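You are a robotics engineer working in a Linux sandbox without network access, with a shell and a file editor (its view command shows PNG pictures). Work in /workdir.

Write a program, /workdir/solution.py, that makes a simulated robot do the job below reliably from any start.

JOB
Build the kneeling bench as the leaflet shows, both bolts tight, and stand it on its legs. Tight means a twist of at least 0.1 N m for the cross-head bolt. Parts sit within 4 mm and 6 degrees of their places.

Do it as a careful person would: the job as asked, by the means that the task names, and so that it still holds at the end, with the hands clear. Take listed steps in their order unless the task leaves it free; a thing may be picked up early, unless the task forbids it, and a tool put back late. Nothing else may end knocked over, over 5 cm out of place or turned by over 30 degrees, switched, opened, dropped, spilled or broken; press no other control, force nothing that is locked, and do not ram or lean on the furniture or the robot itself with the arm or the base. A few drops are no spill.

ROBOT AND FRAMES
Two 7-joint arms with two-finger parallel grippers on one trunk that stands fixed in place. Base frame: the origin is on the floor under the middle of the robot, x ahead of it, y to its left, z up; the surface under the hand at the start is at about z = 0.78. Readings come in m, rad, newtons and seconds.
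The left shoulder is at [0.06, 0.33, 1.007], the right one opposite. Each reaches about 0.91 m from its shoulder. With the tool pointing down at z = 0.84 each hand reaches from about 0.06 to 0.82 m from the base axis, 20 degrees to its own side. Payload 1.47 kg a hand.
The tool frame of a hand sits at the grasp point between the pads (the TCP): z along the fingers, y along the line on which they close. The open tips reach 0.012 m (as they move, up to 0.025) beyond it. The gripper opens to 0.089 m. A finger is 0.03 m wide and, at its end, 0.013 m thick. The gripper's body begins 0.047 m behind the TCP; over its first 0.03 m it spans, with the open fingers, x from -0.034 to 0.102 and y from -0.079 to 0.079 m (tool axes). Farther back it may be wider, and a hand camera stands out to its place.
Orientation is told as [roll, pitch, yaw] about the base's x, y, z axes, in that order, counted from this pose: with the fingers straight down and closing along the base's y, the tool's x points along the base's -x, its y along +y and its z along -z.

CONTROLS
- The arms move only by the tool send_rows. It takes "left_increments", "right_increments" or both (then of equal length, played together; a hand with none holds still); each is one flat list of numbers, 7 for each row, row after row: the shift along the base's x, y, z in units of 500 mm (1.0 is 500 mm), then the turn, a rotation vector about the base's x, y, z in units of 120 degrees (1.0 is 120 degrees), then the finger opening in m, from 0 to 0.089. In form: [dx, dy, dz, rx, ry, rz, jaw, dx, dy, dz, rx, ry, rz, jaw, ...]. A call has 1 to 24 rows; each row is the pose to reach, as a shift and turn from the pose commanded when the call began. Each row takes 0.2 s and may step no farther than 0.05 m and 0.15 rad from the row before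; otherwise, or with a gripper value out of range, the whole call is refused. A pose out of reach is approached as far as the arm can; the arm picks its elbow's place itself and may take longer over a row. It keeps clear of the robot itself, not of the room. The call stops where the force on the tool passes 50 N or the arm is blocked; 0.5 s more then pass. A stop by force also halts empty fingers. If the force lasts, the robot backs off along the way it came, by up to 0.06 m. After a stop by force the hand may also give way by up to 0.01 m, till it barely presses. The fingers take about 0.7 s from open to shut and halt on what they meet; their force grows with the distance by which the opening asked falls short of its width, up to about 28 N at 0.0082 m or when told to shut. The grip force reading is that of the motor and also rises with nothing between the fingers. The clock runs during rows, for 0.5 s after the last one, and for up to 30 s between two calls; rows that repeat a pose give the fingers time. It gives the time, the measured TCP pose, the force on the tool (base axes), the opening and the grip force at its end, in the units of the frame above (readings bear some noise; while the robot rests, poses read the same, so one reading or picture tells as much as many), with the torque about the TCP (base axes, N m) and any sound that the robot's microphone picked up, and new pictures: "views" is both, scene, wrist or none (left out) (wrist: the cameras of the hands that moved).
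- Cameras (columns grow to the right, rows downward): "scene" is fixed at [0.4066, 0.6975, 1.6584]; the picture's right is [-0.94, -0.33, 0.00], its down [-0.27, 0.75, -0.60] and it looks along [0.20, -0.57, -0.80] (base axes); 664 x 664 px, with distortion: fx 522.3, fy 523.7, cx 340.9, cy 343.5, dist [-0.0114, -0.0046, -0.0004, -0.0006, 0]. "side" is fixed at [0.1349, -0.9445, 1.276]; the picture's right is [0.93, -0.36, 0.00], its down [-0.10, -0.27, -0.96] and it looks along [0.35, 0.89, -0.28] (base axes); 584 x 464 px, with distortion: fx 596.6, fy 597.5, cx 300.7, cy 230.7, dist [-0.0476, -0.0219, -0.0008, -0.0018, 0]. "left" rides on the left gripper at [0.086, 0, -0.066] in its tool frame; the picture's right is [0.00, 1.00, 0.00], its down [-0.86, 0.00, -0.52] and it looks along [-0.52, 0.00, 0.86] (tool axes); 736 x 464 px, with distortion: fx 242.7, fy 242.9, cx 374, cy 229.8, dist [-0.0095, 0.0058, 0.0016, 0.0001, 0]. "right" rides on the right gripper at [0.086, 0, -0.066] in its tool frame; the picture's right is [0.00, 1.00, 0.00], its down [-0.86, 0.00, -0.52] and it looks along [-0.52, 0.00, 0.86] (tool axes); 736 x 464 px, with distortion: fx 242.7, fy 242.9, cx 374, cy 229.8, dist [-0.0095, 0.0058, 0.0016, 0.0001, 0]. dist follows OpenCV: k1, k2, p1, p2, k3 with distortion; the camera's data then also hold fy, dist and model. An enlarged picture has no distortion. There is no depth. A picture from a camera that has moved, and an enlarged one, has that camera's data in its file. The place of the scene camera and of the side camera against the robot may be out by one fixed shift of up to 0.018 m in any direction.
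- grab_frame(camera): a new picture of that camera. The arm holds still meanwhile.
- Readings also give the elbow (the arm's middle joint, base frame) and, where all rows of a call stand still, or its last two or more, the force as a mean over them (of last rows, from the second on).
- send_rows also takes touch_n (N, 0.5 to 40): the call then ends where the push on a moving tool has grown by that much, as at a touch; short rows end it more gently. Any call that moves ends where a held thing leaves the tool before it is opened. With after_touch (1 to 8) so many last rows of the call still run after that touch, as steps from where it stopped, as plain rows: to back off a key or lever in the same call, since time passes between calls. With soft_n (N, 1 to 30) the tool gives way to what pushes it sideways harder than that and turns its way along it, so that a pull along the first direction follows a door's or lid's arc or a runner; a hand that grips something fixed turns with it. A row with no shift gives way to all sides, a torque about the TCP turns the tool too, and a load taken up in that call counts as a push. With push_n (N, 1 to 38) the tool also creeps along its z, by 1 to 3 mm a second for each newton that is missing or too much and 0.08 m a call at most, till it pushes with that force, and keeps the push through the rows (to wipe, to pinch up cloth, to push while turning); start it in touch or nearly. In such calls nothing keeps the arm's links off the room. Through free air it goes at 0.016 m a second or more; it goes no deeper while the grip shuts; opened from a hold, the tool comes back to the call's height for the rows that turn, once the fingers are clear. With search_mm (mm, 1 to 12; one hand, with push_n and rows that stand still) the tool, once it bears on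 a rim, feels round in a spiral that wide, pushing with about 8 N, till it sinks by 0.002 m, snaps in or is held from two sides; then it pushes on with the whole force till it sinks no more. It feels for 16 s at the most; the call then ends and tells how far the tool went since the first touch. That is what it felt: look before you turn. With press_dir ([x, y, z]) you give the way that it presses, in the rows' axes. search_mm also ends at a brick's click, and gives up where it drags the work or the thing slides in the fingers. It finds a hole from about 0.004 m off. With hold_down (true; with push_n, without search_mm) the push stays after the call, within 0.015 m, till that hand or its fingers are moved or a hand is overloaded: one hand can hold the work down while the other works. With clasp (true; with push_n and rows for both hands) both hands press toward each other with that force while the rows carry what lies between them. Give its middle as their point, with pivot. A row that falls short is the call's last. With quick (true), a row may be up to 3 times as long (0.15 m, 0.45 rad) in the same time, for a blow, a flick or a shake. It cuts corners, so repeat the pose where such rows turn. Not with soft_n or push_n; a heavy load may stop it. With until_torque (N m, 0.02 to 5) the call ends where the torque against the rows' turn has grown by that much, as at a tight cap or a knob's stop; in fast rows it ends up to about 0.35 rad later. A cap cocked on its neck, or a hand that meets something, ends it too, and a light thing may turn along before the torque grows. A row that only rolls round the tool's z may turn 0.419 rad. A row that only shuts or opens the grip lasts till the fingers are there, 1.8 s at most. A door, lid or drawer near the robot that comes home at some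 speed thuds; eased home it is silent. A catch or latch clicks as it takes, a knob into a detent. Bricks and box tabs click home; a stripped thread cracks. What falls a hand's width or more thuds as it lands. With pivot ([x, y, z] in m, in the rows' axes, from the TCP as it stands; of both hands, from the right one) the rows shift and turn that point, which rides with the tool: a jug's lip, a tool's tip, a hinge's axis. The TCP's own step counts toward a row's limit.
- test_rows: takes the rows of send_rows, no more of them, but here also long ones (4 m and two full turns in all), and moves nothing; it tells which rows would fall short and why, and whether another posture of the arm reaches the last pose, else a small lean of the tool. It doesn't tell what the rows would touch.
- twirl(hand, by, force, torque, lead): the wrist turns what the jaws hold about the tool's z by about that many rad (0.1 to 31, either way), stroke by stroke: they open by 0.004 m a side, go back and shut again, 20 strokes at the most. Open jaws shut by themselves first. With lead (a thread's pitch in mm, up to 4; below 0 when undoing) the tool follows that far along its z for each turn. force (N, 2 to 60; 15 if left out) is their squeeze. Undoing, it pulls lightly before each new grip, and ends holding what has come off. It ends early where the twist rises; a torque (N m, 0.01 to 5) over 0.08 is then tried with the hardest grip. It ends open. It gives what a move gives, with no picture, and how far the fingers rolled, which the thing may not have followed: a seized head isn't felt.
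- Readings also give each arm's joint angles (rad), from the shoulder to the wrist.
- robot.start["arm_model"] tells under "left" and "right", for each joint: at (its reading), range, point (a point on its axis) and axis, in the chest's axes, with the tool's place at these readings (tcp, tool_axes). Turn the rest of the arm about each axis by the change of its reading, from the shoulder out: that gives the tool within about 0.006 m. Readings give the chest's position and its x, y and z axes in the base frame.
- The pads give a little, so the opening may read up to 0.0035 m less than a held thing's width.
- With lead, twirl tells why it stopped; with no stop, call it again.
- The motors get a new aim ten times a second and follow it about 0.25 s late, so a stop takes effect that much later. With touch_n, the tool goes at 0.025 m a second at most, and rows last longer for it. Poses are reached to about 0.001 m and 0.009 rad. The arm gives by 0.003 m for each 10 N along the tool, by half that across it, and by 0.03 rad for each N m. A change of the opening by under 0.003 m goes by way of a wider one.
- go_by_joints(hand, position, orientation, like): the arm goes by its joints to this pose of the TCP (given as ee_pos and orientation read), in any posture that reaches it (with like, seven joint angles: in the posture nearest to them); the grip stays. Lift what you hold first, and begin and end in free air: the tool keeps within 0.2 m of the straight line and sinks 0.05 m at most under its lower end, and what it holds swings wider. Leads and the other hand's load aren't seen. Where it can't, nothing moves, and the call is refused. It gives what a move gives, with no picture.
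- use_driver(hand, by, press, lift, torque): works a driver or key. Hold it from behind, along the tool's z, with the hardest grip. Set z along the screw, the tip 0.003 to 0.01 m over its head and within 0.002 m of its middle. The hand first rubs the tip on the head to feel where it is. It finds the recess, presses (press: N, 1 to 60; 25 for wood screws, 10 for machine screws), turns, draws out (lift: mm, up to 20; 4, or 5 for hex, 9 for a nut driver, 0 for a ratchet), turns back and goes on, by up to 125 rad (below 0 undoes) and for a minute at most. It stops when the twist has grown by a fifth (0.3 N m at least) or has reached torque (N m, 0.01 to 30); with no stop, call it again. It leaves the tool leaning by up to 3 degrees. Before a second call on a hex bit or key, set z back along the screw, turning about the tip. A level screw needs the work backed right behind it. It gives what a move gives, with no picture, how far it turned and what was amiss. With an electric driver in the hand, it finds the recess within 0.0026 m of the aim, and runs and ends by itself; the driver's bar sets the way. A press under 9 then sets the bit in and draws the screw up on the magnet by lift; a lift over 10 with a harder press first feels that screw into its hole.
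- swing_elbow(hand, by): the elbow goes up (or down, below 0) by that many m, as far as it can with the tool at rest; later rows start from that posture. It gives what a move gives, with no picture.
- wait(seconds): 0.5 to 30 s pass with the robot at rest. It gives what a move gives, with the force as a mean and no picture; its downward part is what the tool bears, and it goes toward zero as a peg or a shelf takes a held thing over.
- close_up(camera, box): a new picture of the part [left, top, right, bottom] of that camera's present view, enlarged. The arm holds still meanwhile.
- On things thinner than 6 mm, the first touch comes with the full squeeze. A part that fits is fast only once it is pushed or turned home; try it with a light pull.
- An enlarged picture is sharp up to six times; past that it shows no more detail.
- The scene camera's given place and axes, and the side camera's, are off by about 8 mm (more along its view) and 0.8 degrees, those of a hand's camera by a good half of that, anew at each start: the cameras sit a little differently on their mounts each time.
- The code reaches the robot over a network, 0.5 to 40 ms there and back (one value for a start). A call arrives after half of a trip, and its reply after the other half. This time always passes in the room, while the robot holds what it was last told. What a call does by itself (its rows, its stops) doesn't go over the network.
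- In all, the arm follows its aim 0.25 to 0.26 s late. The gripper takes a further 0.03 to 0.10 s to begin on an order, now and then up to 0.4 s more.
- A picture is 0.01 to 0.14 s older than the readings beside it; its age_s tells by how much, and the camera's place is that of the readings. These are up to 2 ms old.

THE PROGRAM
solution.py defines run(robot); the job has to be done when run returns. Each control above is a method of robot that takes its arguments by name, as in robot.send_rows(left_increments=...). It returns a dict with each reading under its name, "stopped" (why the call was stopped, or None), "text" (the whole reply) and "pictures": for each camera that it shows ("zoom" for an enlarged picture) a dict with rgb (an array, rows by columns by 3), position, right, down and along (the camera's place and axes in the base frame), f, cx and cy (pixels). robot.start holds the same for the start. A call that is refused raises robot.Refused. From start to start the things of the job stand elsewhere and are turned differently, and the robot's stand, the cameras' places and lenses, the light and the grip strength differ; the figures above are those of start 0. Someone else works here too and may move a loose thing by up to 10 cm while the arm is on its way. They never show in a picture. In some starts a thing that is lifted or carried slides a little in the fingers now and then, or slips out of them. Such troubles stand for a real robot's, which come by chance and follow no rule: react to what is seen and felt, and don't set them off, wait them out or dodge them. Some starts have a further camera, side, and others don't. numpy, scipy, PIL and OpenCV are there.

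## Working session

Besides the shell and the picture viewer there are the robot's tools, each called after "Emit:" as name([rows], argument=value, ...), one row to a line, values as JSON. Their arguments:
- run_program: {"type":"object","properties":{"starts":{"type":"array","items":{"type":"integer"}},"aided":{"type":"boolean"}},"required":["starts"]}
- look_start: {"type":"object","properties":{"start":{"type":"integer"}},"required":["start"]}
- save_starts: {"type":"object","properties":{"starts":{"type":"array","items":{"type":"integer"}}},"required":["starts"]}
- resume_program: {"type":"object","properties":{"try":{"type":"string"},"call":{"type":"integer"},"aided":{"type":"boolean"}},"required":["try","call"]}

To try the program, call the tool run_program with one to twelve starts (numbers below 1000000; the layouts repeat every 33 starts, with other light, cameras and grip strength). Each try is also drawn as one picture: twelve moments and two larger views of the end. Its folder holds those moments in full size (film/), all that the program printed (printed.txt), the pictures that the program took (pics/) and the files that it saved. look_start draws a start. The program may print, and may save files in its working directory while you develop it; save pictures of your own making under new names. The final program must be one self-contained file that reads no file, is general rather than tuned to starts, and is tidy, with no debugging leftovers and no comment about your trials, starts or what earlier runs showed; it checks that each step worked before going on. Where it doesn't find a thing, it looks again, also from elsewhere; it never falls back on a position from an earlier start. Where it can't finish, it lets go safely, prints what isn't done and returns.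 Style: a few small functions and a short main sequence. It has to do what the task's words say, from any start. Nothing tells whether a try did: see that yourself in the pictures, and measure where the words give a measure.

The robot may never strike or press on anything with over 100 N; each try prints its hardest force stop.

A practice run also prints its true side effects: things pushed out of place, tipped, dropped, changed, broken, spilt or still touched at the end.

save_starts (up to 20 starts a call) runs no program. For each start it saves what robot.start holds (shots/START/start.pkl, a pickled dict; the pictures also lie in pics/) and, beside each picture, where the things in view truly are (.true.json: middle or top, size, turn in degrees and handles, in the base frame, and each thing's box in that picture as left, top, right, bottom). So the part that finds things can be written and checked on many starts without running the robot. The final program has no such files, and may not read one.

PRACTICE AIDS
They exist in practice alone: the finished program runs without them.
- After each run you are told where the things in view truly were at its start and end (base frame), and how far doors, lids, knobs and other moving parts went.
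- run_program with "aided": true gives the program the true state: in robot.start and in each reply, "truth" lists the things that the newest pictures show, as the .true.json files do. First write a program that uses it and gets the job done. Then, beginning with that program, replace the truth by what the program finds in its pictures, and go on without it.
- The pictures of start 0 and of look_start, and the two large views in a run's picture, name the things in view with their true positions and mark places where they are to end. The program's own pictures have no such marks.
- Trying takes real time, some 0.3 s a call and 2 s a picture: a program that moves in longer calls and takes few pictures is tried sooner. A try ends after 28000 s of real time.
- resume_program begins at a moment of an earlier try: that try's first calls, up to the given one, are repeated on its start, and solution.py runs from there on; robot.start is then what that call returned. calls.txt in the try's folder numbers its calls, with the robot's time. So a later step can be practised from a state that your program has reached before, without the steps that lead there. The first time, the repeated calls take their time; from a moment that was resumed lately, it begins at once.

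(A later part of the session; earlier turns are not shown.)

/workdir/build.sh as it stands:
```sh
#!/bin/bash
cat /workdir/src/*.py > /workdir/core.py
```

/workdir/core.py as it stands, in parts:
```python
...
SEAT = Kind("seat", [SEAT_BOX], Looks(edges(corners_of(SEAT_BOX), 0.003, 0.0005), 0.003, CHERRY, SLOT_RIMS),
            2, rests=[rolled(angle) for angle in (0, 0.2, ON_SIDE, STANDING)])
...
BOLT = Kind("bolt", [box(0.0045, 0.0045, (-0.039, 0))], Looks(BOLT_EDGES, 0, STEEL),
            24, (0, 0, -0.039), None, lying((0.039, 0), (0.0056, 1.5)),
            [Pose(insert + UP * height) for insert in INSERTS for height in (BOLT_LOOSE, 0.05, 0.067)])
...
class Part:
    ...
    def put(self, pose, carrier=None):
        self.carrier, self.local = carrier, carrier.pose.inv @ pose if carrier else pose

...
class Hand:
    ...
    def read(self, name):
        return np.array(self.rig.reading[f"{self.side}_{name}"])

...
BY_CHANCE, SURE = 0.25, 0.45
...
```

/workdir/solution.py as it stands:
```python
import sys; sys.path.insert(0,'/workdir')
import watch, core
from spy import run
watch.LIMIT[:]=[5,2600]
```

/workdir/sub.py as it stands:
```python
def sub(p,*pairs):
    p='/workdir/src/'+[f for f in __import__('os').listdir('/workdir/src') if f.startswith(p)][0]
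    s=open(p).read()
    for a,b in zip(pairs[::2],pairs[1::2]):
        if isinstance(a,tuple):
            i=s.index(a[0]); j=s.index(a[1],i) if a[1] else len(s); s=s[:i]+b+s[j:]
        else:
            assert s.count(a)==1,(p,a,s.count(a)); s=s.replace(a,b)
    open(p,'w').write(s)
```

```bash
cd /workdir && python - <<'E'
from sub import sub
sub('e', '''    there = match > SURE + (-0.06 if unmoved else -0.02 if part.kind in (BOLT, SEAT) else 0.05)
    if not there:
        part.put(before)
    return there
''','''    least = SURE - 0.06 if unmoved else SURE - 0.02 if part.kind in (BOLT, SEAT) else SURE + 0.05
    if match < least:
        part.put(before)
    return match >= least
''')
E
./build.sh; python - <<'E'
import ast,re
s=open('/workdir/core.py').read()
t=ast.parse(s)
names=set()
for n in t.body:
    if isinstance(n,(ast.FunctionDef,ast.ClassDef)): names.add(n.name)
    elif isinstance(n,ast.Assign):
        for x in ast.walk(n.targets[0]):
            if isinstance(x,ast.Name): names.add(x.id)
    elif isinstance(n,(ast.Import,ast.ImportFrom)):
        for a in n.names: names.add(a.asname or a.name)
for c in t.body:
    if isinstance(c,ast.ClassDef):
        for n in c.body:
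            if isinstance(n,ast.FunctionDef) and not n.name.startswith('__'): names.add(n.name)
            elif isinstance(n,ast.Assign):
                for x in ast.walk(n.targets[0]):
                    if isinstance(x,ast.Name): names.add(x.id)
print([n for n in names if len(re.findall(r'\b'+n+r'\b',s))<2])
print(max(len(l) for l in s.splitlines()), len(s.splitlines()))
E
grep -n "print(\|open(\|imwrite\|truth" core.py; head -30 core.py; cp -r src old/src_0435; cp solution.py old/dev_runner.py; cp core.py solution.py
```

```text
['run']
132 1900
1891:            print("The bench is built, its bolts are tight and it stands on its legs.")
1894:            print(f"Trouble with {STEPS[done][0]}: {trouble}")
1896:        print("Not done:", ", ".join(name for name, _ in STEPS[done:]))
1900:        print(f"The hands are not back at rest: {trouble}")
"""Builds the kneeling bench (legs, locking bar, two bolts) and stands it on its legs."""
import contextlib
import copy
import functools
import itertools
from collections import namedtuple

import cv2
import numpy as np
from scipy import ndimage
from scipy.optimize import least_squares
from scipy.spatial import ConvexHull
from scipy.spatial.transform import Rotation

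TABLE = 0.78
X, Y, UP = np.eye(3)


class Trouble(Exception):
    """A step did not work out."""


# ---------------------------------------------------------------- geometry (m, rad)

def first(items):
    return items[0]


def turn(vector):
    return Rotation.from_rotvec(vector).as_matrix()
```

Emit:
run_program(starts=[20,21,22,23,24,25,26,27,28,29,30,31])

```text
start 20: the program ran to its end; ended at 962 s after 675 calls; force stops 0; side effects: none; picture: runs/054_start20/film.png
truly, at the start (base frame, m): bench seat middle [0.302, -0.207, 0.79], turned -91.0 degrees; bench leg middle [0.507, -0.129, 0.881], turned -86.0 degrees; bench leg middle [0.512, -0.198, 0.881], turned 94.0 degrees; locking bar middle [0.473, 0.071, 0.789], turned 5.0 degrees; cross-head bolt middle [0.56, 0.134, 0.799], turned 156.0 degrees; cross-head bolt middle [0.471, -0.007, 0.799], turned -3.0 degrees; electric cross screwdriver middle [0.388, 0.166, 0.939], turned 9.0 degrees; cross screwdriver middle [0.47, 0.18, 0.881], turned 9.0 degrees; way bar (green end pushed in: it drives in; red: o middle [0.388, 0.161, 0.888], slid to 0.005 (shut -0.005, open 0.005); leg holder middle [0.511, -0.189, 0.795], turned -86.0 degrees; electric cross screwdriver shaft middle [0.387, 0.166, 0.835], turned to 0.0 degrees (shut 0.0, open 360.0); tool block middle [0.429, 0.173, 0.815], turned 9.0 degrees; flaxseed eye pillow middle [0.526, -0.625, 0.792]; rolled green yoga mat middle [0.775, -0.389, 0.841]
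truly, at the end (base frame, m): bench seat middle [0.304, -0.163, 0.941], turned -95.0 degrees; bench leg middle [0.277, -0.321, 0.857], turned -95.0 degrees; bench leg middle [0.306, -0.003, 0.857], turned -95.0 degrees; locking bar middle [0.3, -0.163, 0.913], turned -95.0 degrees; cross-head bolt middle [0.308, -0.078, 0.919], turned -23.0 degrees; cross-head bolt middle [0.293, -0.247, 0.919], turned -171.0 degrees; electric cross screwdriver middle [0.388, 0.166, 0.939], turned 9.0 degrees; way bar (green end pushed in: it drives in; red: o middle [0.388, 0.161, 0.888], slid to 0.005 (shut -0.005, open 0.005); cross screwdriver middle [0.47, 0.18, 0.881], turned 2.0 degrees; electric cross screwdriver shaft middle [0.387, 0.166, 0.835], turned to -0.1 degrees (shut 0.0, open 360.0); flaxseed eye pillow middle [0.526, -0.625, 0.792]; tool block middle [0.429, 0.173, 0.815], turned 9.0 degrees
truly, parts that move: way bar (green end pushed in: it drives in; red: o slides from -5 (shut) to 5 (open) mm: 5 at the start, 5 to 5 on the way, 5 at the end; electric cross screwdriver shaft turns from 0 (shut) to 360 (open) degrees: 0 at the start, -0.1 to 0 on the way, -0.1 at the end; left prop table drawer slides from 0 (shut) to 705 (open) mm: 0 at the start, 0 to 0 on the way, 0 at the end; right prop table drawer slides from 0 (shut) to 705 (open) mm: 0 at the start, 0 to 0 on the way, 0 at the end
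The bench is built, its bolts are tight and it stands on its legs.

start 21: the program ran to its end; ended at 1201 s after 801 calls; force stops 0; side effects: none; picture: runs/054_start21/film.png
truly, at the start (base frame, m): bench seat middle [0.422, 0.106, 0.79], turned -92.0 degrees; bench leg middle [0.623, 0.216, 0.881], turned -91.0 degrees; bench leg middle [0.621, 0.146, 0.881], turned 89.0 degrees; locking bar middle [0.634, 0.379, 0.789], turned -4.0 degrees; cross-head bolt middle [0.697, 0.018, 0.799], turned 93.0 degrees; cross-head bolt middle [0.738, 0.31, 0.799], turned -74.0 degrees; electric cross screwdriver middle [0.391, 0.512, 0.939], turned -12.0 degrees; cross screwdriver middle [0.473, 0.495, 0.881], turned -12.0 degrees; way bar (green end pushed in: it drives in; red: o middle [0.39, 0.507, 0.888], slid to 0.005 (shut -0.005, open 0.005); electric cross screwdriver shaft middle [0.391, 0.513, 0.835], turned to 0.0 degrees (shut 0.0, open 360.0); tool block middle [0.432, 0.504, 0.815], turned -12.0 degrees; leg holder middle [0.621, 0.156, 0.795], turned -91.0 degrees
truly, at the end (base frame, m): bench seat middle [0.421, 0.104, 0.79], turned -92.0 degrees; bench leg middle [0.427, 0.264, 0.875], turned -92.0 degrees; bench leg middle [0.415, -0.056, 0.875], turned -92.0 degrees; locking bar middle [0.421, 0.104, 0.819], turned 88.0 degrees; cross-head bolt middle [0.418, 0.019, 0.813], turned -114.0 degrees; cross-head bolt middle [0.424, 0.189, 0.812], turned -96.0 degrees; electric cross screwdriver middle [0.384, 0.513, 0.939], turned -11.0 degrees; cross screwdriver middle [0.444, 0.507, 0.927], turned -38.0 degrees; way bar (green end pushed in: it drives in; red: o middle [0.384, 0.508, 0.888], slid to 0.005 (shut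 -0.005, open 0.005); electric cross screwdriver shaft middle [0.386, 0.513, 0.835], turned to 0.0 degrees (shut 0.0, open 360.0); tool block middle [0.428, 0.504, 0.815], turned -13.0 degrees
truly, parts that move: way bar (green end pushed in: it drives in; red: o slides from -5 (shut) to 5 (open) mm: 5 at the start, 5 to 5 on the way, 5 at the end; electric cross screwdriver shaft turns from 0 (shut) to 360 (open) degrees: 0 at the start, 0 to 0.1 on the way, 0 at the end; right prop table drawer slides from 0 (shut) to 705 (open) mm: 0 at the start, 0 to 0 on the way, 0 at the end
Trouble with setting the legs: the leg does not meet what is under it
Trouble with fitting the locking bar: the locking bar does not go in
Trouble with tightening the bolts: the driver does not go in
Trouble with tightening the bolts: the driver has turned in the fingers
Trouble with tightening the bolts: no hand can get at the driver
Trouble with tightening the bolts: no hand can get at the driver
Trouble with tightening the bolts: no hand can get at the driver
Trouble with tightening the bolts: no hand can get at the driver
Trouble with tightening the bolts: no hand can get at the driver
Trouble with tightening the bolts: no hand can get at the driver
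Not done: tightening the bolts, standing the bench up

start 22: the program ran to its end; ended at 928 s after 624 calls; force stops 0; side effects: none; picture: runs/054_start22/film.png
truly, at the start (base frame, m): bench seat middle [0.486, 0.037, 0.79], turned -87.0 degrees; bench leg middle [0.675, 0.19, 0.881], turned -90.0 degrees; bench leg middle [0.675, 0.12, 0.881], turned 90.0 degrees; locking bar middle [0.698, 0.306, 0.789], turned 1.0 degrees; cross-head bolt middle [0.616, 0.022, 0.799], turned -77.0 degrees; cross-head bolt middle [0.666, 0.25, 0.799], turned -70.0 degrees; electric cross screwdriver middle [0.469, 0.445, 0.939], turned -14.0 degrees; way bar (green end pushed in: it drives in; red: o middle [0.467, 0.441, 0.888], slid to 0.005 (shut -0.005, open 0.005); electric cross screwdriver shaft middle [0.469, 0.446, 0.835], turned to 0.0 degrees (shut 0.0, open 360.0); cross screwdriver middle [0.55, 0.426, 0.881], turned -14.0 degrees; tool block middle [0.51, 0.436, 0.815], turned -14.0 degrees; flaxseed eye pillow middle [0.676, -0.375, 0.792]; leg holder middle [0.675, 0.13, 0.795], turned -90.0 degrees
truly, at the end (base frame, m): bench seat middle [0.488, 0.038, 0.941], turned -95.0 degrees; bench leg middle [0.49, 0.198, 0.857], turned -95.0 degrees; bench leg middle [0.461, -0.121, 0.857], turned -95.0 degrees; locking bar middle [0.483, 0.038, 0.913], turned 85.0 degrees; cross-head bolt middle [0.477, -0.047, 0.919], turned -88.0 degrees; electric cross screwdriver middle [0.469, 0.445, 0.939], turned -14.0 degrees; way bar (green end pushed in: it drives in; red: o middle [0.467, 0.441, 0.888], slid to 0.005 (shut -0.005, open 0.005); cross screwdriver middle [0.55, 0.428, 0.881], turned 0.0 degrees; electric cross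 screwdriver shaft middle [0.469, 0.446, 0.835], turned to 0.0 degrees (shut 0.0, open 360.0); tool block middle [0.51, 0.436, 0.815], turned -14.0 degrees
truly, parts that move: way bar (green end pushed in: it drives in; red: o slides from -5 (shut) to 5 (open) mm: 5 at the start, 5 to 5 on the way, 5 at the end; electric cross screwdriver shaft turns from 0 (shut) to 360 (open) degrees: 0 at the start, 0 to 0 on the way, 0 at the end; left prop table drawer slides from 0 (shut) to 705 (open) mm: 0 at the start, 0 to 0 on the way, 0 at the end; right prop table drawer slides from 0 (shut) to 705 (open) mm: 0 at the start, 0 to 0 on the way, 0 at the end
The bench is built, its bolts are tight and it stands on its legs.

start 23: the program ran to its end; ended at 1172 s after 930 calls; force stops 0; side effects: kb tools was pushed out of place; picture: runs/054_start23/film.png
truly, at the start (base frame, m): bench seat middle [0.407, 0.155, 0.79], turned -91.0 degrees; bench leg middle [0.592, 0.19, 0.881], turned -88.0 degrees; bench leg middle [0.595, 0.12, 0.881], turned 92.0 degrees; locking bar middle [0.627, 0.441, 0.789], turned 0.0 degrees; cross-head bolt middle [0.656, 0.362, 0.799], turned -36.0 degrees; cross-head bolt middle [0.521, 0.382, 0.799], turned 156.0 degrees; electric cross screwdriver middle [0.389, 0.531, 0.939], turned 17.0 degrees; way bar (green end pushed in: it drives in; red: o middle [0.391, 0.527, 0.888], slid to 0.005 (shut -0.005, open 0.005); cross screwdriver middle [0.469, 0.557, 0.881], turned 17.0 degrees; electric cross screwdriver shaft middle [0.389, 0.532, 0.835], turned to 0.0 degrees (shut 0.0, open 360.0); tool block middle [0.429, 0.545, 0.815], turned 17.0 degrees; leg holder middle [0.594, 0.13, 0.795], turned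 -88.0 degrees; flaxseed eye pillow middle [0.626, -0.275, 0.792]
truly, at the end (base frame, m): bench seat middle [0.406, 0.154, 0.79], turned -91.0 degrees; bench leg middle [0.409, 0.314, 0.875], turned -91.0 degrees; bench leg middle [0.403, -0.006, 0.875], turned -91.0 degrees; locking bar middle [0.406, 0.154, 0.819], turned 89.0 degrees; cross-head bolt middle [0.407, 0.239, 0.812], turned -67.0 degrees; cross-head bolt middle [0.404, 0.069, 0.813], turned -156.0 degrees; electric cross screwdriver middle [0.36, 0.474, 0.939], turned -23.0 degrees; way bar (green end pushed in: it drives in; red: o middle [0.357, 0.47, 0.888], slid to 0.005 (shut -0.005, open 0.005); electric cross screwdriver shaft middle [0.359, 0.476, 0.835], turned to -0.3 degrees (shut 0.0, open 360.0); tool block middle [0.398, 0.46, 0.815], turned -23.0 degrees; cross screwdriver middle [0.544, 0.504, 0.792], turned 81.0 degrees
truly, parts that move: way bar (green end pushed in: it drives in; red: o slides from -5 (shut) to 5 (open) mm: 5 at the start, 5 to 5 on the way, 5 at the end; electric cross screwdriver shaft turns from 0 (shut) to 360 (open) degrees: 0 at the start, -0.3 to 0.1 on the way, -0.3 at the end; left prop table drawer slides from 0 (shut) to 705 (open) mm: 0 at the start, 0 to 0 on the way, 0 at the end
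Trouble with tightening the bolts: the left arm stopped: stopped in row 8 (left hand): the held thing left the tool; the commanded pose is now the measured one
Trouble with tightening the bolts: the driver does not go in
Trouble with tightening the bolts: the driver does not go in
Trouble with tightening the bolts: the driver does not go in
Trouble with tightening the bolts: the driver does not go in
Trouble with tightening the bolts: the driver does not meet what is under it
Trouble with tightening the bolts: the driver does not meet what is under it
Trouble with tightening the bolts: the driver does not meet what is under it
Trouble with tightening the bolts: the driver does not meet what is under it
Trouble with tightening the bolts: the driver does not meet what is under it
Not done: tightening the bolts, standing the bench up

start 24: the program ran to its end; ended at 1002 s after 622 calls; force stops 0; side effects: none; picture: runs/054_start24/film.png
truly, at the start (base frame, m): bench seat middle [0.409, 0.087, 0.79], turned -89.0 degrees; bench leg middle [0.643, 0.268, 0.881], turned -85.0 degrees; bench leg middle [0.65, 0.199, 0.881], turned 95.0 degrees; locking bar middle [0.722, 0.464, 0.789], turned 35.0 degrees; cross-head bolt middle [0.526, 0.132, 0.799], turned -88.0 degrees; cross-head bolt middle [0.734, 0.073, 0.799], turned -19.0 degrees; electric cross screwdriver middle [0.376, 0.468, 0.939], turned -2.0 degrees; way bar (green end pushed in: it drives in; red: o middle [0.376, 0.463, 0.888], slid to 0.005 (shut -0.005, open 0.005); cross screwdriver middle [0.459, 0.466, 0.881], turned -2.0 degrees; electric cross screwdriver shaft middle [0.376, 0.469, 0.835], turned to 0.0 degrees (shut 0.0, open 360.0); tool block middle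 [0.418, 0.467, 0.815], turned -2.0 degrees; leg holder middle [0.649, 0.209, 0.795], turned -85.0 degrees
truly, at the end (base frame, m): bench seat middle [0.408, 0.086, 0.941], turned -89.0 degrees; bench leg middle [0.392, 0.245, 0.857], turned -89.0 degrees; bench leg middle [0.4, -0.074, 0.857], turned -89.0 degrees; locking bar middle [0.404, 0.085, 0.913], turned 91.0 degrees; cross-head bolt middle [0.402, 0.171, 0.919], turned -66.0 degrees; electric cross screwdriver middle [0.376, 0.468, 0.939], turned -2.0 degrees; way bar (green end pushed in: it drives in; red: o middle [0.376, 0.463, 0.888], slid to 0.005 (shut -0.005, open 0.005); cross screwdriver middle [0.462, 0.465, 0.881], turned -15.0 degrees; electric cross screwdriver shaft middle [0.376, 0.469, 0.835], turned to 0.1 degrees (shut 0.0, open 360.0); tool block middle [0.418, 0.467, 0.815], turned -2.0 degrees
truly, parts that move: way bar (green end pushed in: it drives in; red: o slides from -5 (shut) to 5 (open) mm: 5 at the start, 5 to 5 on the way, 5 at the end; electric cross screwdriver shaft turns from 0 (shut) to 360 (open) degrees: 0 at the start, 0 to 0.1 on the way, 0.1 at the end; left prop table drawer slides from 0 (shut) to 705 (open) mm: 0 at the start, 0 to 0 on the way, 0 at the end; right prop table drawer slides from 0 (shut) to 705 (open) mm: 0 at the start, 0 to 0 on the way, 0 at the end
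The bench is built, its bolts are tight and it stands on its legs.

start 25: the program ran to its end; ended at 989 s after 677 calls; force stops 0; side effects: none; picture: runs/054_start25/film.png
truly, at the start (base frame, m): bench seat middle [0.455, 0.042, 0.79], turned -92.0 degrees; bench leg middle [0.686, 0.234, 0.881], turned -81.0 degrees; bench leg middle [0.697, 0.165, 0.881], turned 99.0 degrees; locking bar middle [0.689, 0.329, 0.789], turned 2.0 degrees; cross-head bolt middle [0.613, -0.034, 0.799], turned 155.0 degrees; cross-head bolt middle [0.579, 0.235, 0.799], turned 13.0 degrees; electric cross screwdriver middle [0.436, 0.443, 0.939], turned 16.0 degrees; way bar (green end pushed in: it drives in; red: o middle [0.437, 0.438, 0.888], slid to 0.005 (shut -0.005, open 0.005); cross screwdriver middle [0.516, 0.466, 0.881], turned 16.0 degrees; electric cross screwdriver shaft middle [0.436, 0.443, 0.835], turned to 0.0 degrees (shut 0.0, open 360.0); tool block middle [0.476, 0.455, 0.815], turned 16.0 degrees
truly, at the end (base frame, m): bench seat middle [0.448, 0.041, 0.941], turned -91.0 degrees; bench leg middle [0.434, -0.118, 0.857], turned -91.0 degrees; bench leg middle [0.439, 0.202, 0.857], turned -91.0 degrees; locking bar middle [0.444, 0.042, 0.913], turned 89.0 degrees; cross-head bolt middle [0.443, -0.044, 0.919], turned -117.0 degrees; cross-head bolt middle [0.446, 0.126, 0.919], turned 139.0 degrees; electric cross screwdriver middle [0.436, 0.443, 0.939], turned 16.0 degrees; way bar (green end pushed in: it drives in; red: o middle [0.437, 0.438, 0.888], slid to 0.005 (shut -0.005, open 0.005); cross screwdriver middle [0.516, 0.466, 0.881], turned 17.0 degrees; electric cross screwdriver shaft middle [0.436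, 0.443, 0.835], turned to -0.0 degrees (shut 0.0, open 360.0); tool block middle [0.476, 0.455, 0.815], turned 16.0 degrees
truly, parts that move: way bar (green end pushed in: it drives in; red: o slides from -5 (shut) to 5 (open) mm: 5 at the start, 5 to 5 on the way, 5 at the end; electric cross screwdriver shaft turns from 0 (shut) to 360 (open) degrees: 0 at the start, 0 to 0 on the way, -0 at the end; left prop table drawer slides from 0 (shut) to 705 (open) mm: 0 at the start, 0 to 0 on the way, 0 at the end; right prop table drawer slides from 0 (shut) to 705 (open) mm: 0 at the start, 0 to 0 on the way, 0 at the end
The bench is built, its bolts are tight and it stands on its legs.

start 26: the program ran to its end; ended at 969 s after 670 calls; force stops 0; side effects: none; picture: runs/054_start26/film.png
truly, at the start (base frame, m): bench seat middle [0.468, 0.068, 0.79], turned -93.0 degrees; bench leg middle [0.67, 0.178, 0.881], turned -91.0 degrees; bench leg middle [0.668, 0.108, 0.881], turned 89.0 degrees; locking bar middle [0.709, 0.323, 0.789], turned 0.0 degrees; cross-head bolt middle [0.684, 0.262, 0.799], turned -116.0 degrees; cross-head bolt middle [0.786, 0.056, 0.799], turned 23.0 degrees; electric cross screwdriver middle [0.529, 0.446, 0.939], turned -19.0 degrees; way bar (green end pushed in: it drives in; red: o middle [0.528, 0.442, 0.888], slid to 0.005 (shut -0.005, open 0.005); cross screwdriver middle [0.609, 0.42, 0.881], turned -19.0 degrees; electric cross screwdriver shaft middle [0.53, 0.447, 0.835], turned to 0.0 degrees (shut 0.0, open 360.0); tool block middle [0.57, 0.433, 0.815], turned -19.0 degrees; leg holder middle [0.668, 0.118, 0.795], turned -91.0 degrees
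truly, at the end (base frame, m): bench seat middle [0.469, 0.069, 0.941], turned -94.0 degrees; bench leg middle [0.468, 0.23, 0.857], turned -94.0 degrees; bench leg middle [0.447, -0.089, 0.857], turned -94.0 degrees; locking bar middle [0.464, 0.069, 0.913], turned 86.0 degrees; cross-head bolt middle [0.471, 0.154, 0.919], turned -41.0 degrees; cross-head bolt middle [0.46, -0.015, 0.919], turned 104.0 degrees; electric cross screwdriver middle [0.529, 0.446, 0.939], turned -19.0 degrees; way bar (green end pushed in: it drives in; red: o middle [0.528, 0.442, 0.888], slid to 0.005 (shut -0.005, open 0.005); electric cross screwdriver shaft middle [0.53, 0.447, 0.835], turned to 0.0 degrees (shut 0.0, open 360.0); cross screwdriver middle [0.612, 0.42, 0.881], turned -25.0 degrees; tool block middle [0.57, 0.433, 0.815], turned -19.0 degrees
truly, parts that move: way bar (green end pushed in: it drives in; red: o slides from -5 (shut) to 5 (open) mm: 5 at the start, 5 to 5 on the way, 5 at the end; electric cross screwdriver shaft turns from 0 (shut) to 360 (open) degrees: 0 at the start, 0 to 0 on the way, 0 at the end; left prop table drawer slides from 0 (shut) to 705 (open) mm: 0 at the start, 0 to 0 on the way, 0 at the end
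Trouble with setting the legs: the leg does not go in
Trouble with setting the legs: the left arm stopped: stopped in row 1 (left hand): the held thing left the tool; the commanded pose is now the measured one
The bench is built, its bolts are tight and it stands on its legs.

start 27: the program ran to its end; ended at 939 s after 649 calls; force stops 0; side effects: none; picture: runs/054_start27/film.png
truly, at the start (base frame, m): bench seat middle [0.319, 0.009, 0.79], turned -90.0 degrees; bench leg middle [0.506, 0.14, 0.881], turned -88.0 degrees; bench leg middle [0.509, 0.07, 0.881], turned 92.0 degrees; locking bar middle [0.6, 0.248, 0.789], turned 7.0 degrees; cross-head bolt middle [0.552, -0.053, 0.799], turned 132.0 degrees; cross-head bolt middle [0.435, -0.086, 0.799], turned -101.0 degrees; electric cross screwdriver middle [0.381, 0.4, 0.939], turned -18.0 degrees; cross screwdriver middle [0.461, 0.375, 0.881], turned -18.0 degrees; way bar (green end pushed in: it drives in; red: o middle [0.38, 0.395, 0.888], slid to 0.005 (shut -0.005, open 0.005); leg holder middle [0.509, 0.08, 0.795], turned -88.0 degrees; electric cross screwdriver shaft middle [0.382, 0.4, 0.835], turned to 0.0 degrees (shut 0.0, open 360.0); tool block middle [0.422, 0.388, 0.815], turned -18.0 degrees
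truly, at the end (base frame, m): bench seat middle [0.318, 0.007, 0.941], turned -91.0 degrees; bench leg middle [0.309, 0.167, 0.857], turned -91.0 degrees; bench leg middle [0.304, -0.153, 0.857], turned -91.0 degrees; locking bar middle [0.314, 0.006, 0.913], turned 89.0 degrees; cross-head bolt middle [0.316, 0.092, 0.919], turned -64.0 degrees; electric cross screwdriver middle [0.382, 0.4, 0.939], turned -18.0 degrees; way bar (green end pushed in: it drives in; red: o middle [0.38, 0.395, 0.888], slid to 0.005 (shut -0.005, open 0.005); cross screwdriver middle [0.462, 0.374, 0.881], turned -18.0 degrees; electric cross screwdriver shaft middle [0.382, 0.4, 0.835], turned to -0.0 degrees (shut 0.0, open 360.0); tool block middle [0.422, 0.388, 0.815], turned -18.0 degrees; flaxseed eye pillow middle [0.526, -0.425, 0.792]
truly, parts that move: way bar (green end pushed in: it drives in; red: o slides from -5 (shut) to 5 (open) mm: 5 at the start, 5 to 5 on the way, 5 at the end; electric cross screwdriver shaft turns from 0 (shut) to 360 (open) degrees: 0 at the start, 0 to 0 on the way, -0 at the end; left prop table drawer slides from 0 (shut) to 705 (open) mm: 0 at the start, 0 to 0 on the way, 0 at the end; right prop table drawer slides from 0 (shut) to 705 (open) mm: 0 at the start, 0 to 0 on the way, 0 at the end
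The bench is built, its bolts are tight and it stands on its legs.

start 28: the program ran to its end; ended at 945 s after 626 calls; force stops 0; side effects: none; picture: runs/054_start28/film.png
truly, at the start (base frame, m): bench seat middle [0.383, 0.057, 0.79], turned -88.0 degrees; bench leg middle [0.57, 0.195, 0.881], turned -88.0 degrees; bench leg middle [0.572, 0.126, 0.881], turned 92.0 degrees; locking bar middle [0.595, 0.322, 0.789], turned 1.0 degrees; cross-head bolt middle [0.584, 0.264, 0.799], turned -141.0 degrees; cross-head bolt middle [0.528, 0.016, 0.799], turned -121.0 degrees; electric cross screwdriver middle [0.387, 0.419, 0.939], turned 20.0 degrees; way bar (green end pushed in: it drives in; red: o middle [0.388, 0.415, 0.888], slid to 0.005 (shut -0.005, open 0.005); cross screwdriver middle [0.465, 0.448, 0.881], turned 20.0 degrees; electric cross screwdriver shaft middle [0.386, 0.42, 0.835], turned to 0.0 degrees (shut 0.0, open 360.0); tool block middle [0.426, 0.434, 0.815], turned 20.0 degrees; leg holder middle [0.572, 0.136, 0.795], turned -88.0 degrees
truly, at the end (base frame, m): bench seat middle [0.381, 0.095, 0.941], turned -88.0 degrees; bench leg middle [0.364, 0.254, 0.857], turned -88.0 degrees; bench leg middle [0.374, -0.066, 0.857], turned -88.0 degrees; locking bar middle [0.376, 0.094, 0.913], turned 92.0 degrees; cross-head bolt middle [0.38, 0.009, 0.919], turned 156.0 degrees; electric cross screwdriver middle [0.387, 0.419, 0.939], turned 20.0 degrees; way bar (green end pushed in: it drives in; red: o middle [0.388, 0.415, 0.888], slid to 0.005 (shut -0.005, open 0.005); cross screwdriver middle [0.465, 0.448, 0.881], turned 6.0 degrees; electric cross screwdriver shaft middle [0.386, 0.42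, 0.835], turned to -0.0 degrees (shut 0.0, open 360.0); tool block middle [0.426, 0.434, 0.815], turned 20.0 degrees
truly, parts that move: way bar (green end pushed in: it drives in; red: o slides from -5 (shut) to 5 (open) mm: 5 at the start, 5 to 5 on the way, 5 at the end; electric cross screwdriver shaft turns from 0 (shut) to 360 (open) degrees: 0 at the start, 0 to 0 on the way, -0 at the end; left prop table drawer slides from 0 (shut) to 705 (open) mm: 0 at the start, 0 to 0 on the way, 0 at the end; right prop table drawer slides from 0 (shut) to 705 (open) mm: 0 at the start, 0 to 0 on the way, 0 at the end
The bench is built, its bolts are tight and it stands on its legs.

start 29: the program ran to its end; ended at 1016 s after 697 calls; force stops 0; side effects: none; picture: runs/054_start29/film.png
truly, at the start (base frame, m): bench seat middle [0.464, 0.106, 0.79], turned -89.0 degrees; bench leg middle [0.694, 0.267, 0.881], turned -87.0 degrees; bench leg middle [0.698, 0.197, 0.881], turned 93.0 degrees; locking bar middle [0.692, 0.392, 0.789], turned 0.0 degrees; cross-head bolt middle [0.636, 0.068, 0.799], turned 67.0 degrees; cross-head bolt middle [0.667, 0.334, 0.799], turned -125.0 degrees; electric cross screwdriver middle [0.436, 0.484, 0.939], turned 15.0 degrees; way bar (green end pushed in: it drives in; red: o middle [0.437, 0.48, 0.888], slid to 0.005 (shut -0.005, open 0.005); cross screwdriver middle [0.516, 0.506, 0.881], turned 15.0 degrees; electric cross screwdriver shaft middle [0.436, 0.485, 0.835], turned to 0.0 degrees (shut 0.0, open 360.0); tool block middle [0.477, 0.496, 0.815], turned 15.0 degrees; leg holder middle [0.698, 0.207, 0.795], turned -87.0 degrees
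truly, at the end (base frame, m): bench seat middle [0.461, 0.103, 0.941], turned -88.0 degrees; bench leg middle [0.445, 0.263, 0.857], turned -88.0 degrees; bench leg middle [0.455, -0.057, 0.857], turned -88.0 degrees; locking bar middle [0.458, 0.103, 0.913], turned 92.0 degrees; cross-head bolt middle [0.455, 0.188, 0.919], turned 140.0 degrees; electric cross screwdriver middle [0.436, 0.484, 0.939], turned 15.0 degrees; way bar (green end pushed in: it drives in; red: o middle [0.437, 0.48, 0.888], slid to 0.005 (shut -0.005, open 0.005); cross screwdriver middle [0.516, 0.507, 0.881], turned 2.0 degrees; electric cross screwdriver shaft middle [0.436, 0.485, 0.835], turned to -0.0 degrees (shut 0.0, open 360.0); tool block middle [0.477, 0.496, 0.815], turned 15.0 degrees
truly, parts that move: way bar (green end pushed in: it drives in; red: o slides from -5 (shut) to 5 (open) mm: 5 at the start, 5 to 5 on the way, 5 at the end; electric cross screwdriver shaft turns from 0 (shut) to 360 (open) degrees: 0 at the start, 0 to 0 on the way, -0 at the end; left prop table drawer slides from 0 (shut) to 705 (open) mm: 0 at the start, 0 to 0 on the way, 0 at the end; right prop table drawer slides from 0 (shut) to 705 (open) mm: 0 at the start, 0 to 0 on the way, 0 at the end
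The bench is built, its bolts are tight and it stands on its legs.

start 30: the program ran to its end; ended at 365 s after 289 calls; force stops 0; side effects: none; picture: runs/054_start30/film.png
truly, at the start (base frame, m): bench seat middle [0.454, 0.116, 0.79], turned -91.0 degrees; bench leg middle [0.67, 0.156, 0.881], turned -93.0 degrees; bench leg middle [0.666, 0.086, 0.881], turned 87.0 degrees; locking bar middle [0.666, 0.401, 0.789], turned 1.0 degrees; cross-head bolt middle [0.645, 0.32, 0.799], turned 113.0 degrees; cross-head bolt middle [0.738, 0.313, 0.799], turned -57.0 degrees; electric cross screwdriver middle [0.544, 0.481, 0.939], turned 2.0 degrees; way bar (green end pushed in: it drives in; red: o middle [0.545, 0.476, 0.888], slid to 0.005 (shut -0.005, open 0.005); electric cross screwdriver shaft middle [0.544, 0.482, 0.835], turned to 0.0 degrees (shut 0.0, open 360.0); cross screwdriver middle [0.628, 0.485, 0.881], turned 2.0 degrees; tool block middle [0.587, 0.484, 0.815], turned 2.0 degrees; leg holder middle [0.667, 0.096, 0.795], turned -93.0 degrees
truly, at the end (base frame, m): bench seat middle [0.453, 0.117, 0.79], turned -91.0 degrees; bench leg middle [0.456, 0.277, 0.875], turned -91.0 degrees; bench leg middle [0.45, -0.044, 0.875], turned -91.0 degrees; locking bar middle [0.46, 0.416, 0.806], turned 89.0 degrees; cross-head bolt middle [0.645, 0.32, 0.799], turned 113.0 degrees; cross-head bolt middle [0.738, 0.313, 0.799], turned -57.0 degrees; electric cross screwdriver middle [0.546, 0.47, 0.939], turned 6.0 degrees; way bar (green end pushed in: it drives in; red: o middle [0.547, 0.466, 0.888], slid to 0.005 (shut -0.005, open 0.005); electric cross screwdriver shaft middle [0.547, 0.471, 0.835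], turned to -0.0 degrees (shut 0.0, open 360.0); cross screwdriver middle [0.63, 0.482, 0.881], turned 6.0 degrees; tool block middle [0.59, 0.476, 0.815], turned 6.0 degrees
truly, parts that move: way bar (green end pushed in: it drives in; red: o slides from -5 (shut) to 5 (open) mm: 5 at the start, 5 to 5 on the way, 5 at the end; electric cross screwdriver shaft turns from 0 (shut) to 360 (open) degrees: 0 at the start, 0 to 0 on the way, -0 at the end; left prop table drawer slides from 0 (shut) to 705 (open) mm: 0 at the start, 0 to 0 on the way, 0 at the end
Trouble with fitting the locking bar: the left arm stopped: stopped in row 10 (left hand): the held thing left the tool; the commanded pose is now the measured one
Trouble with fitting the locking bar: no hand can get at the locking bar
Trouble with fitting the locking bar: no hand can get at the locking bar
Trouble with fitting the locking bar: no hand can get at the locking bar
Trouble with fitting the locking bar: no hand can get at the locking bar
Trouble with fitting the locking bar: no hand can get at the locking bar
Trouble with fitting the locking bar: no hand can get at the locking bar
Trouble with fitting the locking bar: no hand can get at the locking bar
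Trouble with fitting the locking bar: no hand can get at the locking bar
Trouble with fitting the locking bar: no hand can get at the locking bar
Not done: fitting the locking bar, putting the bolts in, tightening the bolts, standing the bench up

start 31: the program ran to its end; ended at 1023 s after 674 calls; force stops 0; side effects: none; picture: runs/054_start31/film.png
truly, at the start (base frame, m): bench seat middle [0.483, 0.057, 0.79], turned 93.0 degrees; bench leg middle [0.675, 0.231, 0.881], turned -87.0 degrees; bench leg middle [0.679, 0.161, 0.881], turned 93.0 degrees; locking bar middle [0.695, 0.377, 0.789], turned -4.0 degrees; cross-head bolt middle [0.596, 0.297, 0.799], turned -21.0 degrees; cross-head bolt middle [0.661, 0.021, 0.799], turned -167.0 degrees; electric cross screwdriver middle [0.439, 0.483, 0.939], turned 19.0 degrees; way bar (green end pushed in: it drives in; red: o middle [0.44, 0.479, 0.888], slid to 0.005 (shut -0.005, open 0.005); cross screwdriver middle [0.517, 0.511, 0.881], turned 19.0 degrees; electric cross screwdriver shaft middle [0.438, 0.484, 0.835], turned to 0.0 degrees (shut 0.0, open 360.0); tool block middle [0.479, 0.498, 0.815], turned 19.0 degrees
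truly, at the end (base frame, m): bench seat middle [0.474, 0.058, 0.941], turned 93.0 degrees; bench leg middle [0.455, 0.217, 0.857], turned -87.0 degrees; bench leg middle [0.469, -0.102, 0.857], turned -87.0 degrees; locking bar middle [0.47, 0.059, 0.913], turned 92.0 degrees; cross-head bolt middle [0.467, 0.143, 0.919], turned 140.0 degrees; electric cross screwdriver middle [0.439, 0.483, 0.939], turned 19.0 degrees; way bar (green end pushed in: it drives in; red: o middle [0.44, 0.479, 0.888], slid to 0.005 (shut -0.005, open 0.005); cross screwdriver middle [0.518, 0.511, 0.881], turned 29.0 degrees; electric cross screwdriver shaft middle [0.439, 0.484, 0.835], turned to 0.0 degrees (shut 0.0, open 360.0); tool block middle [0.479, 0.498, 0.815], turned 19.0 degrees
truly, parts that move: way bar (green end pushed in: it drives in; red: o slides from -5 (shut) to 5 (open) mm: 5 at the start, 5 to 5 on the way, 5 at the end; electric cross screwdriver shaft turns from 0 (shut) to 360 (open) degrees: 0 at the start, 0 to 0 on the way, 0 at the end; left prop table drawer slides from 0 (shut) to 705 (open) mm: 0 at the start, 0 to 0 on the way, 0 at the end; right prop table drawer slides from 0 (shut) to 705 (open) mm: 0 at the start, 0 to 0 on the way, 0 at the end
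Trouble with standing the bench up: the left arm stopped: stopped in row 3 (left hand): the arm was blocked (hand on something outside); the commanded pose is now the measured one
The bench is built, its bolts are tight and it stands on its legs.
```

```bash
cd /workdir && cp solution.py old/solution_054.py && sed -n '/^def rolling/,/^BAR_ROLL_GRIPS/p' src/g_steps.py; sed -n '/^def lying_grips/,/^TWIST/p' src/g_steps.py; cat picmap.py mont.py; ls runs/054_start21 | head; head -5 runs/054_start21/calls.txt | cut -c1-300
```

```text
def rolling(start, goal, spin, pivot):
    """Poses that roll the tool about a pivot; a tool that only rolls about itself may take longer steps."""
    poses = glide(start, goal, 0.25, spin, pivot)
    only_rolls = all(length(a.p - b.p) < 0.0008 and length(a.z - b.z) < 0.01 for a, b in zip(poses, poses[1:]))
    return poses[::-2][::-1] if only_rolls else poses


def in_recess(driver, bolt):
    miss = driver.lead - bolt.pose.p
    return abs(miss[2] + RECESS) < 0.002 and length(miss[:2]) < 0.0045


def centre_on(hand, bolt):
    """Share the error by which the recess has drawn the tip aside between the driver's slant and the bolt's place."""
    driver, grip = hand.held, hand.pose.p
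    miss, arm = at_height(driver.lead - bolt.pose.p, 0), driver.lead - grip
    driver.put(driver.pose.turned(cross(miss / 2, arm) / (arm @ arm), grip), hand)
    bolt.put(bolt.pose + miss / 2, bolt.carrier)
    return miss


def turn_driver(hand, bolt, angle, wait, press, **options):
    """Press the held driver on a bolt, giving way to its recess once it is in, and turn it clockwise."""
    driver = hand.held
    start = hand.pose + (centre_on(hand, bolt) if in_recess(driver, bolt) else at_height(bolt.pose.p - driver.lead, 0))
    poses = rolling(start, start.turned(-UP * angle, bolt.pose.p), -angle, bolt.pose.p)
    return hand.follow([start] * wait + poses + poses[-1:], push_n=press, press_dir=list(-UP), **options)


def draw_tight(hand, bolt):
    """Turn on in small steps until the twist is reached, then ease back so that the tip comes free; true if it was."""
    twist = lambda: (hand.read("moment") + cross(hand.pose.p - hand.held.pose.p, hand.read("force")))[2]
    for _ in range(8):
        if twist() < TWIST:
            turn_driver(hand, bolt, 0.07, 2, 12)
    tight = twist() >= TWIST
    for _ in range(6):
        if twist() > 0.05:
            turn_driver(hand, bolt, -0.04, 2, 12)
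    return tight


def has_slid(driver):
    """Whether the driver has slid so far down in the fingers that it needs a new grip."""
    return driver.carrier is not None and length(driver.local.p) > 0.171


def screw(hand, bolt, yaw):
    """Half turns with the driver, for as long as its tip finds the recess; true once the twist is reached."""
    driver, sighted, misses = hand.held, bolt.pose.p, 0
    for _ in range(5 + round(2 * (bolt.local.p[2] - BOLT_TIGHT) / PITCH)):
        above = flat(bolt.pose.p + UP * 0.005, yaw) @ driver.local.inv
        hand.follow(rolling(hand.pose, above, hand.spin_to(above), driver.lead))
        hand.settle(above, above @ driver.local.p)
        for angle, wait in ((0.8, 4), (np.pi - 0.8, 1)):
            resists = turn_driver(hand, bolt, angle, wait, 8, until_torque=0.12)
            if driver.lead[2] < bolt.pose.p[2] - RECESS - 0.002 or length((driver.lead - sighted)[:2]) > 0.005:
                return False
            if resists and draw_tight(hand, bolt):
                return True
        misses = 0 if in_recess(driver, bolt) else misses + 1
        if not misses:
            centre_on(hand, bolt)
            head = np.clip(driver.lead[2] + RECESS, SEAT_TOP + BOLT_TIGHT, bolt.pose.p[2])
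            bolt.put(bolt.pose.at_height(head), bolt.carrier)
        if misses > 1 or length((bolt.pose.p - sighted)[:2]) > 0.003:
            break
        hand.shift(UP * (bolt.pose.p[2] + 0.005 - driver.lead[2]), 0.06)
    return False


def aim_at(hand, bolt, offset):
    """Look closely at the held driver's tip and at a bolt's head."""
    hand.shift(bolt.pose.p + UP * 0.025 - hand.held.lead)
    head = agreed(sight_tip(hand, bolt.pose.p), find_head, bolt.pose.p, 0.4)
    if head is None:
        raise Trouble("the bolt's head is not to be seen")
    bolt.put(Pose(head + offset, bolt.pose.R), bolt.carrier)


def drive(hand, bolt):
    """Drive a bolt until the twist is felt with its head down on the bar, or at least some way."""
    rig, driver, yaw, height = hand.rig, hand.held, heading(hand.held.pose.x), bolt.pose.p[2]
    feel_bar = lambda: feel(hand, rig.seat.pose @ [0.7 * bolt.local.p[0], 0, BAR_TOP], 0.03)
    for offset in around(0.002 * unit(at_height(hand.pose.x, 0)), 0.0018 * hand.pose.y, 5):
        feel_bar()
        if has_slid(driver):
            return
        aim_at(hand, bolt, offset)
        twisted, pressing = screw(hand, bolt, yaw), hand.pose
        hand.shift(UP * (bolt.pose.p[2] + 0.02 - driver.lead[2]), 0.05)
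        if twisted:
            feel_bar()
            if -0.004 < (pressing @ driver.local.p)[2] - SEAT_TOP - BAR_TOP < 0.003:
                return rig.tight.append(bolt)
        if bolt.pose.p[2] < height - 0.001:
            return
        bring(hand, rig.seat.pose.inv @ flat(bolt.pose.p + UP * 0.03, yaw))
    raise Trouble("a bolt does not draw tight")


def put_driver_back(rig):
    driver = rig.one(DRIVER)
    grips = lambda: DRIVER_GRIPS if driver.pose.z[2] > 0.9 else LYING_DRIVER_GRIPS
    plan = pick(rig, driver, lambda: choose(rig, driver, grips(), 0.06, upright_ways(driver, rig.driver_home, 0.09)), 0.06, 0.04)
    hand, home = plan.hand, plan.ways[1][0]
    travel(hand, (home + UP * 0.09) @ driver.local.inv)
    sight_held(hand)
    hole = home @ (0.064 * UP)
    feel(hand, hole + 0.016 * unit(at_height(hole - rig.one(POWER_DRIVER).pose.p, 0)), 0.026)
    hand.shift(at_height(hole - driver.lead, 0))
    seen = agreed(sight_tip(hand, hole), find_hole, hole, 0.25)  # a hand that leans far does not see the hole
    rig.driver_home = home = Pose(at_height(hole if seen is None else seen, DRIVER_TIP), home.R)
    insert(hand, home, -UP, 0.064, around(0.002 * X, 0.002 * Y, 13), 3.5, 5)
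    let_go(hand, home, None, UP * 0.075)
    sight(hand, driver)


def tighten(rig):
    """The hand driver draws both bolts tight and goes back into its block."""
    driver = rig.one(DRIVER)
    over = lambda bolt: [[pose @ flat(yaw=-k * np.pi / 4) for k in range(5)] for pose in driver.alike(flat(bolt.pose.p))]
    at_home = lambda: not driver.carrier and length(driver.middle - rig.driver_home @ DRIVER.boxes[0][0]) < 0.015

    def plan_for():
        plan = choose(rig, driver, DRIVER_GRIPS, 0.085, *map(over, loose))
        return plan if plan.hand else choose(rig, driver, DRIVER_GRIPS, 0.085, over(loose[0]))

    for _ in range(14):
        loose = [bolt for bolt in rig.all(BOLT) if bolt not in rig.tight]
        loose.sort(key=lambda bolt: -length(bolt.pose.p - rig.driver_home.p))
        if not at_home() and not (loose and driver.carrier and not has_slid(driver) and plan_for().hand):
            put_driver_back(rig)
        elif loose:
            plan = pick(rig, driver, plan_for, 0.075, 0.085)
            bring(plan.hand, rig.seat.pose.inv @ plan.ways[1][0] + UP * 0.03)
            drive(plan.hand, loose[0])
        else:
            return
    raise Trouble("the driver does not stay in the fingers or in its block")


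# ---------------------------------------------------------------- turning the bench over

BAR_ROLL_GRIPS = [pinch(UP * 0.0035, yaw, lean, 0.036, 0.058) for yaw in (0, np.pi) for lean in (0, 0.2, -0.2)]
def lying_grips(height, below, leans, width, jaw):
    """Grips for a round thing that lies flat: the fingers slant toward its tip, with one corner just below its axis."""
    return [pinch(-below * UP, yaw, way * lean, width, jaw, -way * FINGER_HALF, Pose(UP * height, turn(-Y * np.pi / 2)))
            for lean in leans for yaw, way in ((np.pi, 1), (0, -1))]


BOLT_GRIPS = [pinch(-0.0075 * UP, 0, lean, 0.011, 0.024, -0.018 * lean) for lean in (0, 0.15, 0.3, 0.45)]
LYING_BOLT_GRIPS = lying_grips(-0.0025, 0.0037, (0.57, 0.78, 1.0), 0.011, 0.018)
STRAY_BOLT_GRIPS = (lying_grips(-0.0025, 0.0037, (-0.6, -0.3, 0.3), 0.011, 0.018)
                    + lying_grips(-0.033, 0.0017, (-0.6, -0.3, 0.3, 0.6), 0.006, 0.012)
                    + lying_grips(-0.02, 0.0025, (-0.3, 0.01, 0.3), 0.006, 0.012)
                    + [pinch(-0.0022 * UP, yaw, lean, 0.039, 0.046, aside, Pose(-0.0195 * UP, turn(-Y * 1.5)))
                       for yaw in ACROSS for lean, aside in ((0, 0), (0, 0.011), (0, -0.011), (0.4, -0.012), (-0.4, 0.012))])
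DRIVER_GRIPS = [pinch(UP * 0.13, 0, lean, 0.028, 0.044, -0.028 * lean)
                for lean in (0, 0.15, 0.3, 0.45, -0.3, -0.45, -0.6, -0.7)]
LYING_DRIVER_GRIPS = [grip for height in (0.13, 0.165) for grip in lying_grips(height, 0.009, (0.3, 0.6, 0.9), 0.028, 0.038)]
TWIST = 0.2
import sys,glob,json,os
def pics(run):
    run=sorted(glob.glob(f'/workdir/runs/{run}*'))[-1]
    fs=sorted([f for f in glob.glob(run+'/pics/*.png') if not os.path.basename(f).startswith('000')],key=lambda f:int(os.path.basename(f).split('_')[0]))
    calls=[l.split() for l in open(run+'/calls.txt') if l.split()[3] in('grab_frame','close_up')]
    return [(f,int(c[0]),float(c[1])) for f,c in zip(fs,calls)]
if __name__=='__main__':
    print(' '.join(f"{os.path.basename(f)[:-4]}@{t:.0f}" for f,c,t in pics(sys.argv[1]) if float(sys.argv[2])<=t<=float(sys.argv[3])))
import sys,glob,cv2,numpy as np
def mont(files,out='/workdir/pics/m.png',cols=3,w=600):
    ims=[]
    for f in files:
        im=cv2.imread(f) if isinstance(f,str) else f
        s=min(w/im.shape[1], w*464/736/im.shape[0]) if im.shape[1]>1.3*im.shape[0] else w/im.shape[1]
        im=cv2.resize(im,None,fx=s,fy=s,interpolation=cv2.INTER_AREA)
        if isinstance(f,str): cv2.putText(im,f.split('/')[-1][:-4],(4,16),0,.5,(0,255,255),1)
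        ims.append(im)
    H=max(i.shape[0] for i in ims); rows=-(-len(ims)//cols)
    M=np.zeros((H*rows,w*cols,3),np.uint8)
    for k,i in enumerate(ims): M[k//cols*H:k//cols*H+i.shape[0],k%cols*w:k%cols*w+min(w,i.shape[1])]=i[:,:w]
    cv2.imwrite(out,M)
if __name__=='__main__':
    run=sorted(glob.glob(f'/workdir/runs/{sys.argv[1]}*'))[-1]
    fs=[sorted(glob.glob(f'{run}/pics/{int(n):03d}_*.png'))[0] for n in sys.argv[4:]]
    mont(fs,cols=int(sys.argv[2]),w=int(sys.argv[3]))
calls.txt
film
film.png
pics
printed.txt
solution.py
1 0.1 s grab_frame
2 0.1 s grab_frame
3 0.8 s send_rows
4 1.6 s send_rows
5 4.2 s swing_elbow
```

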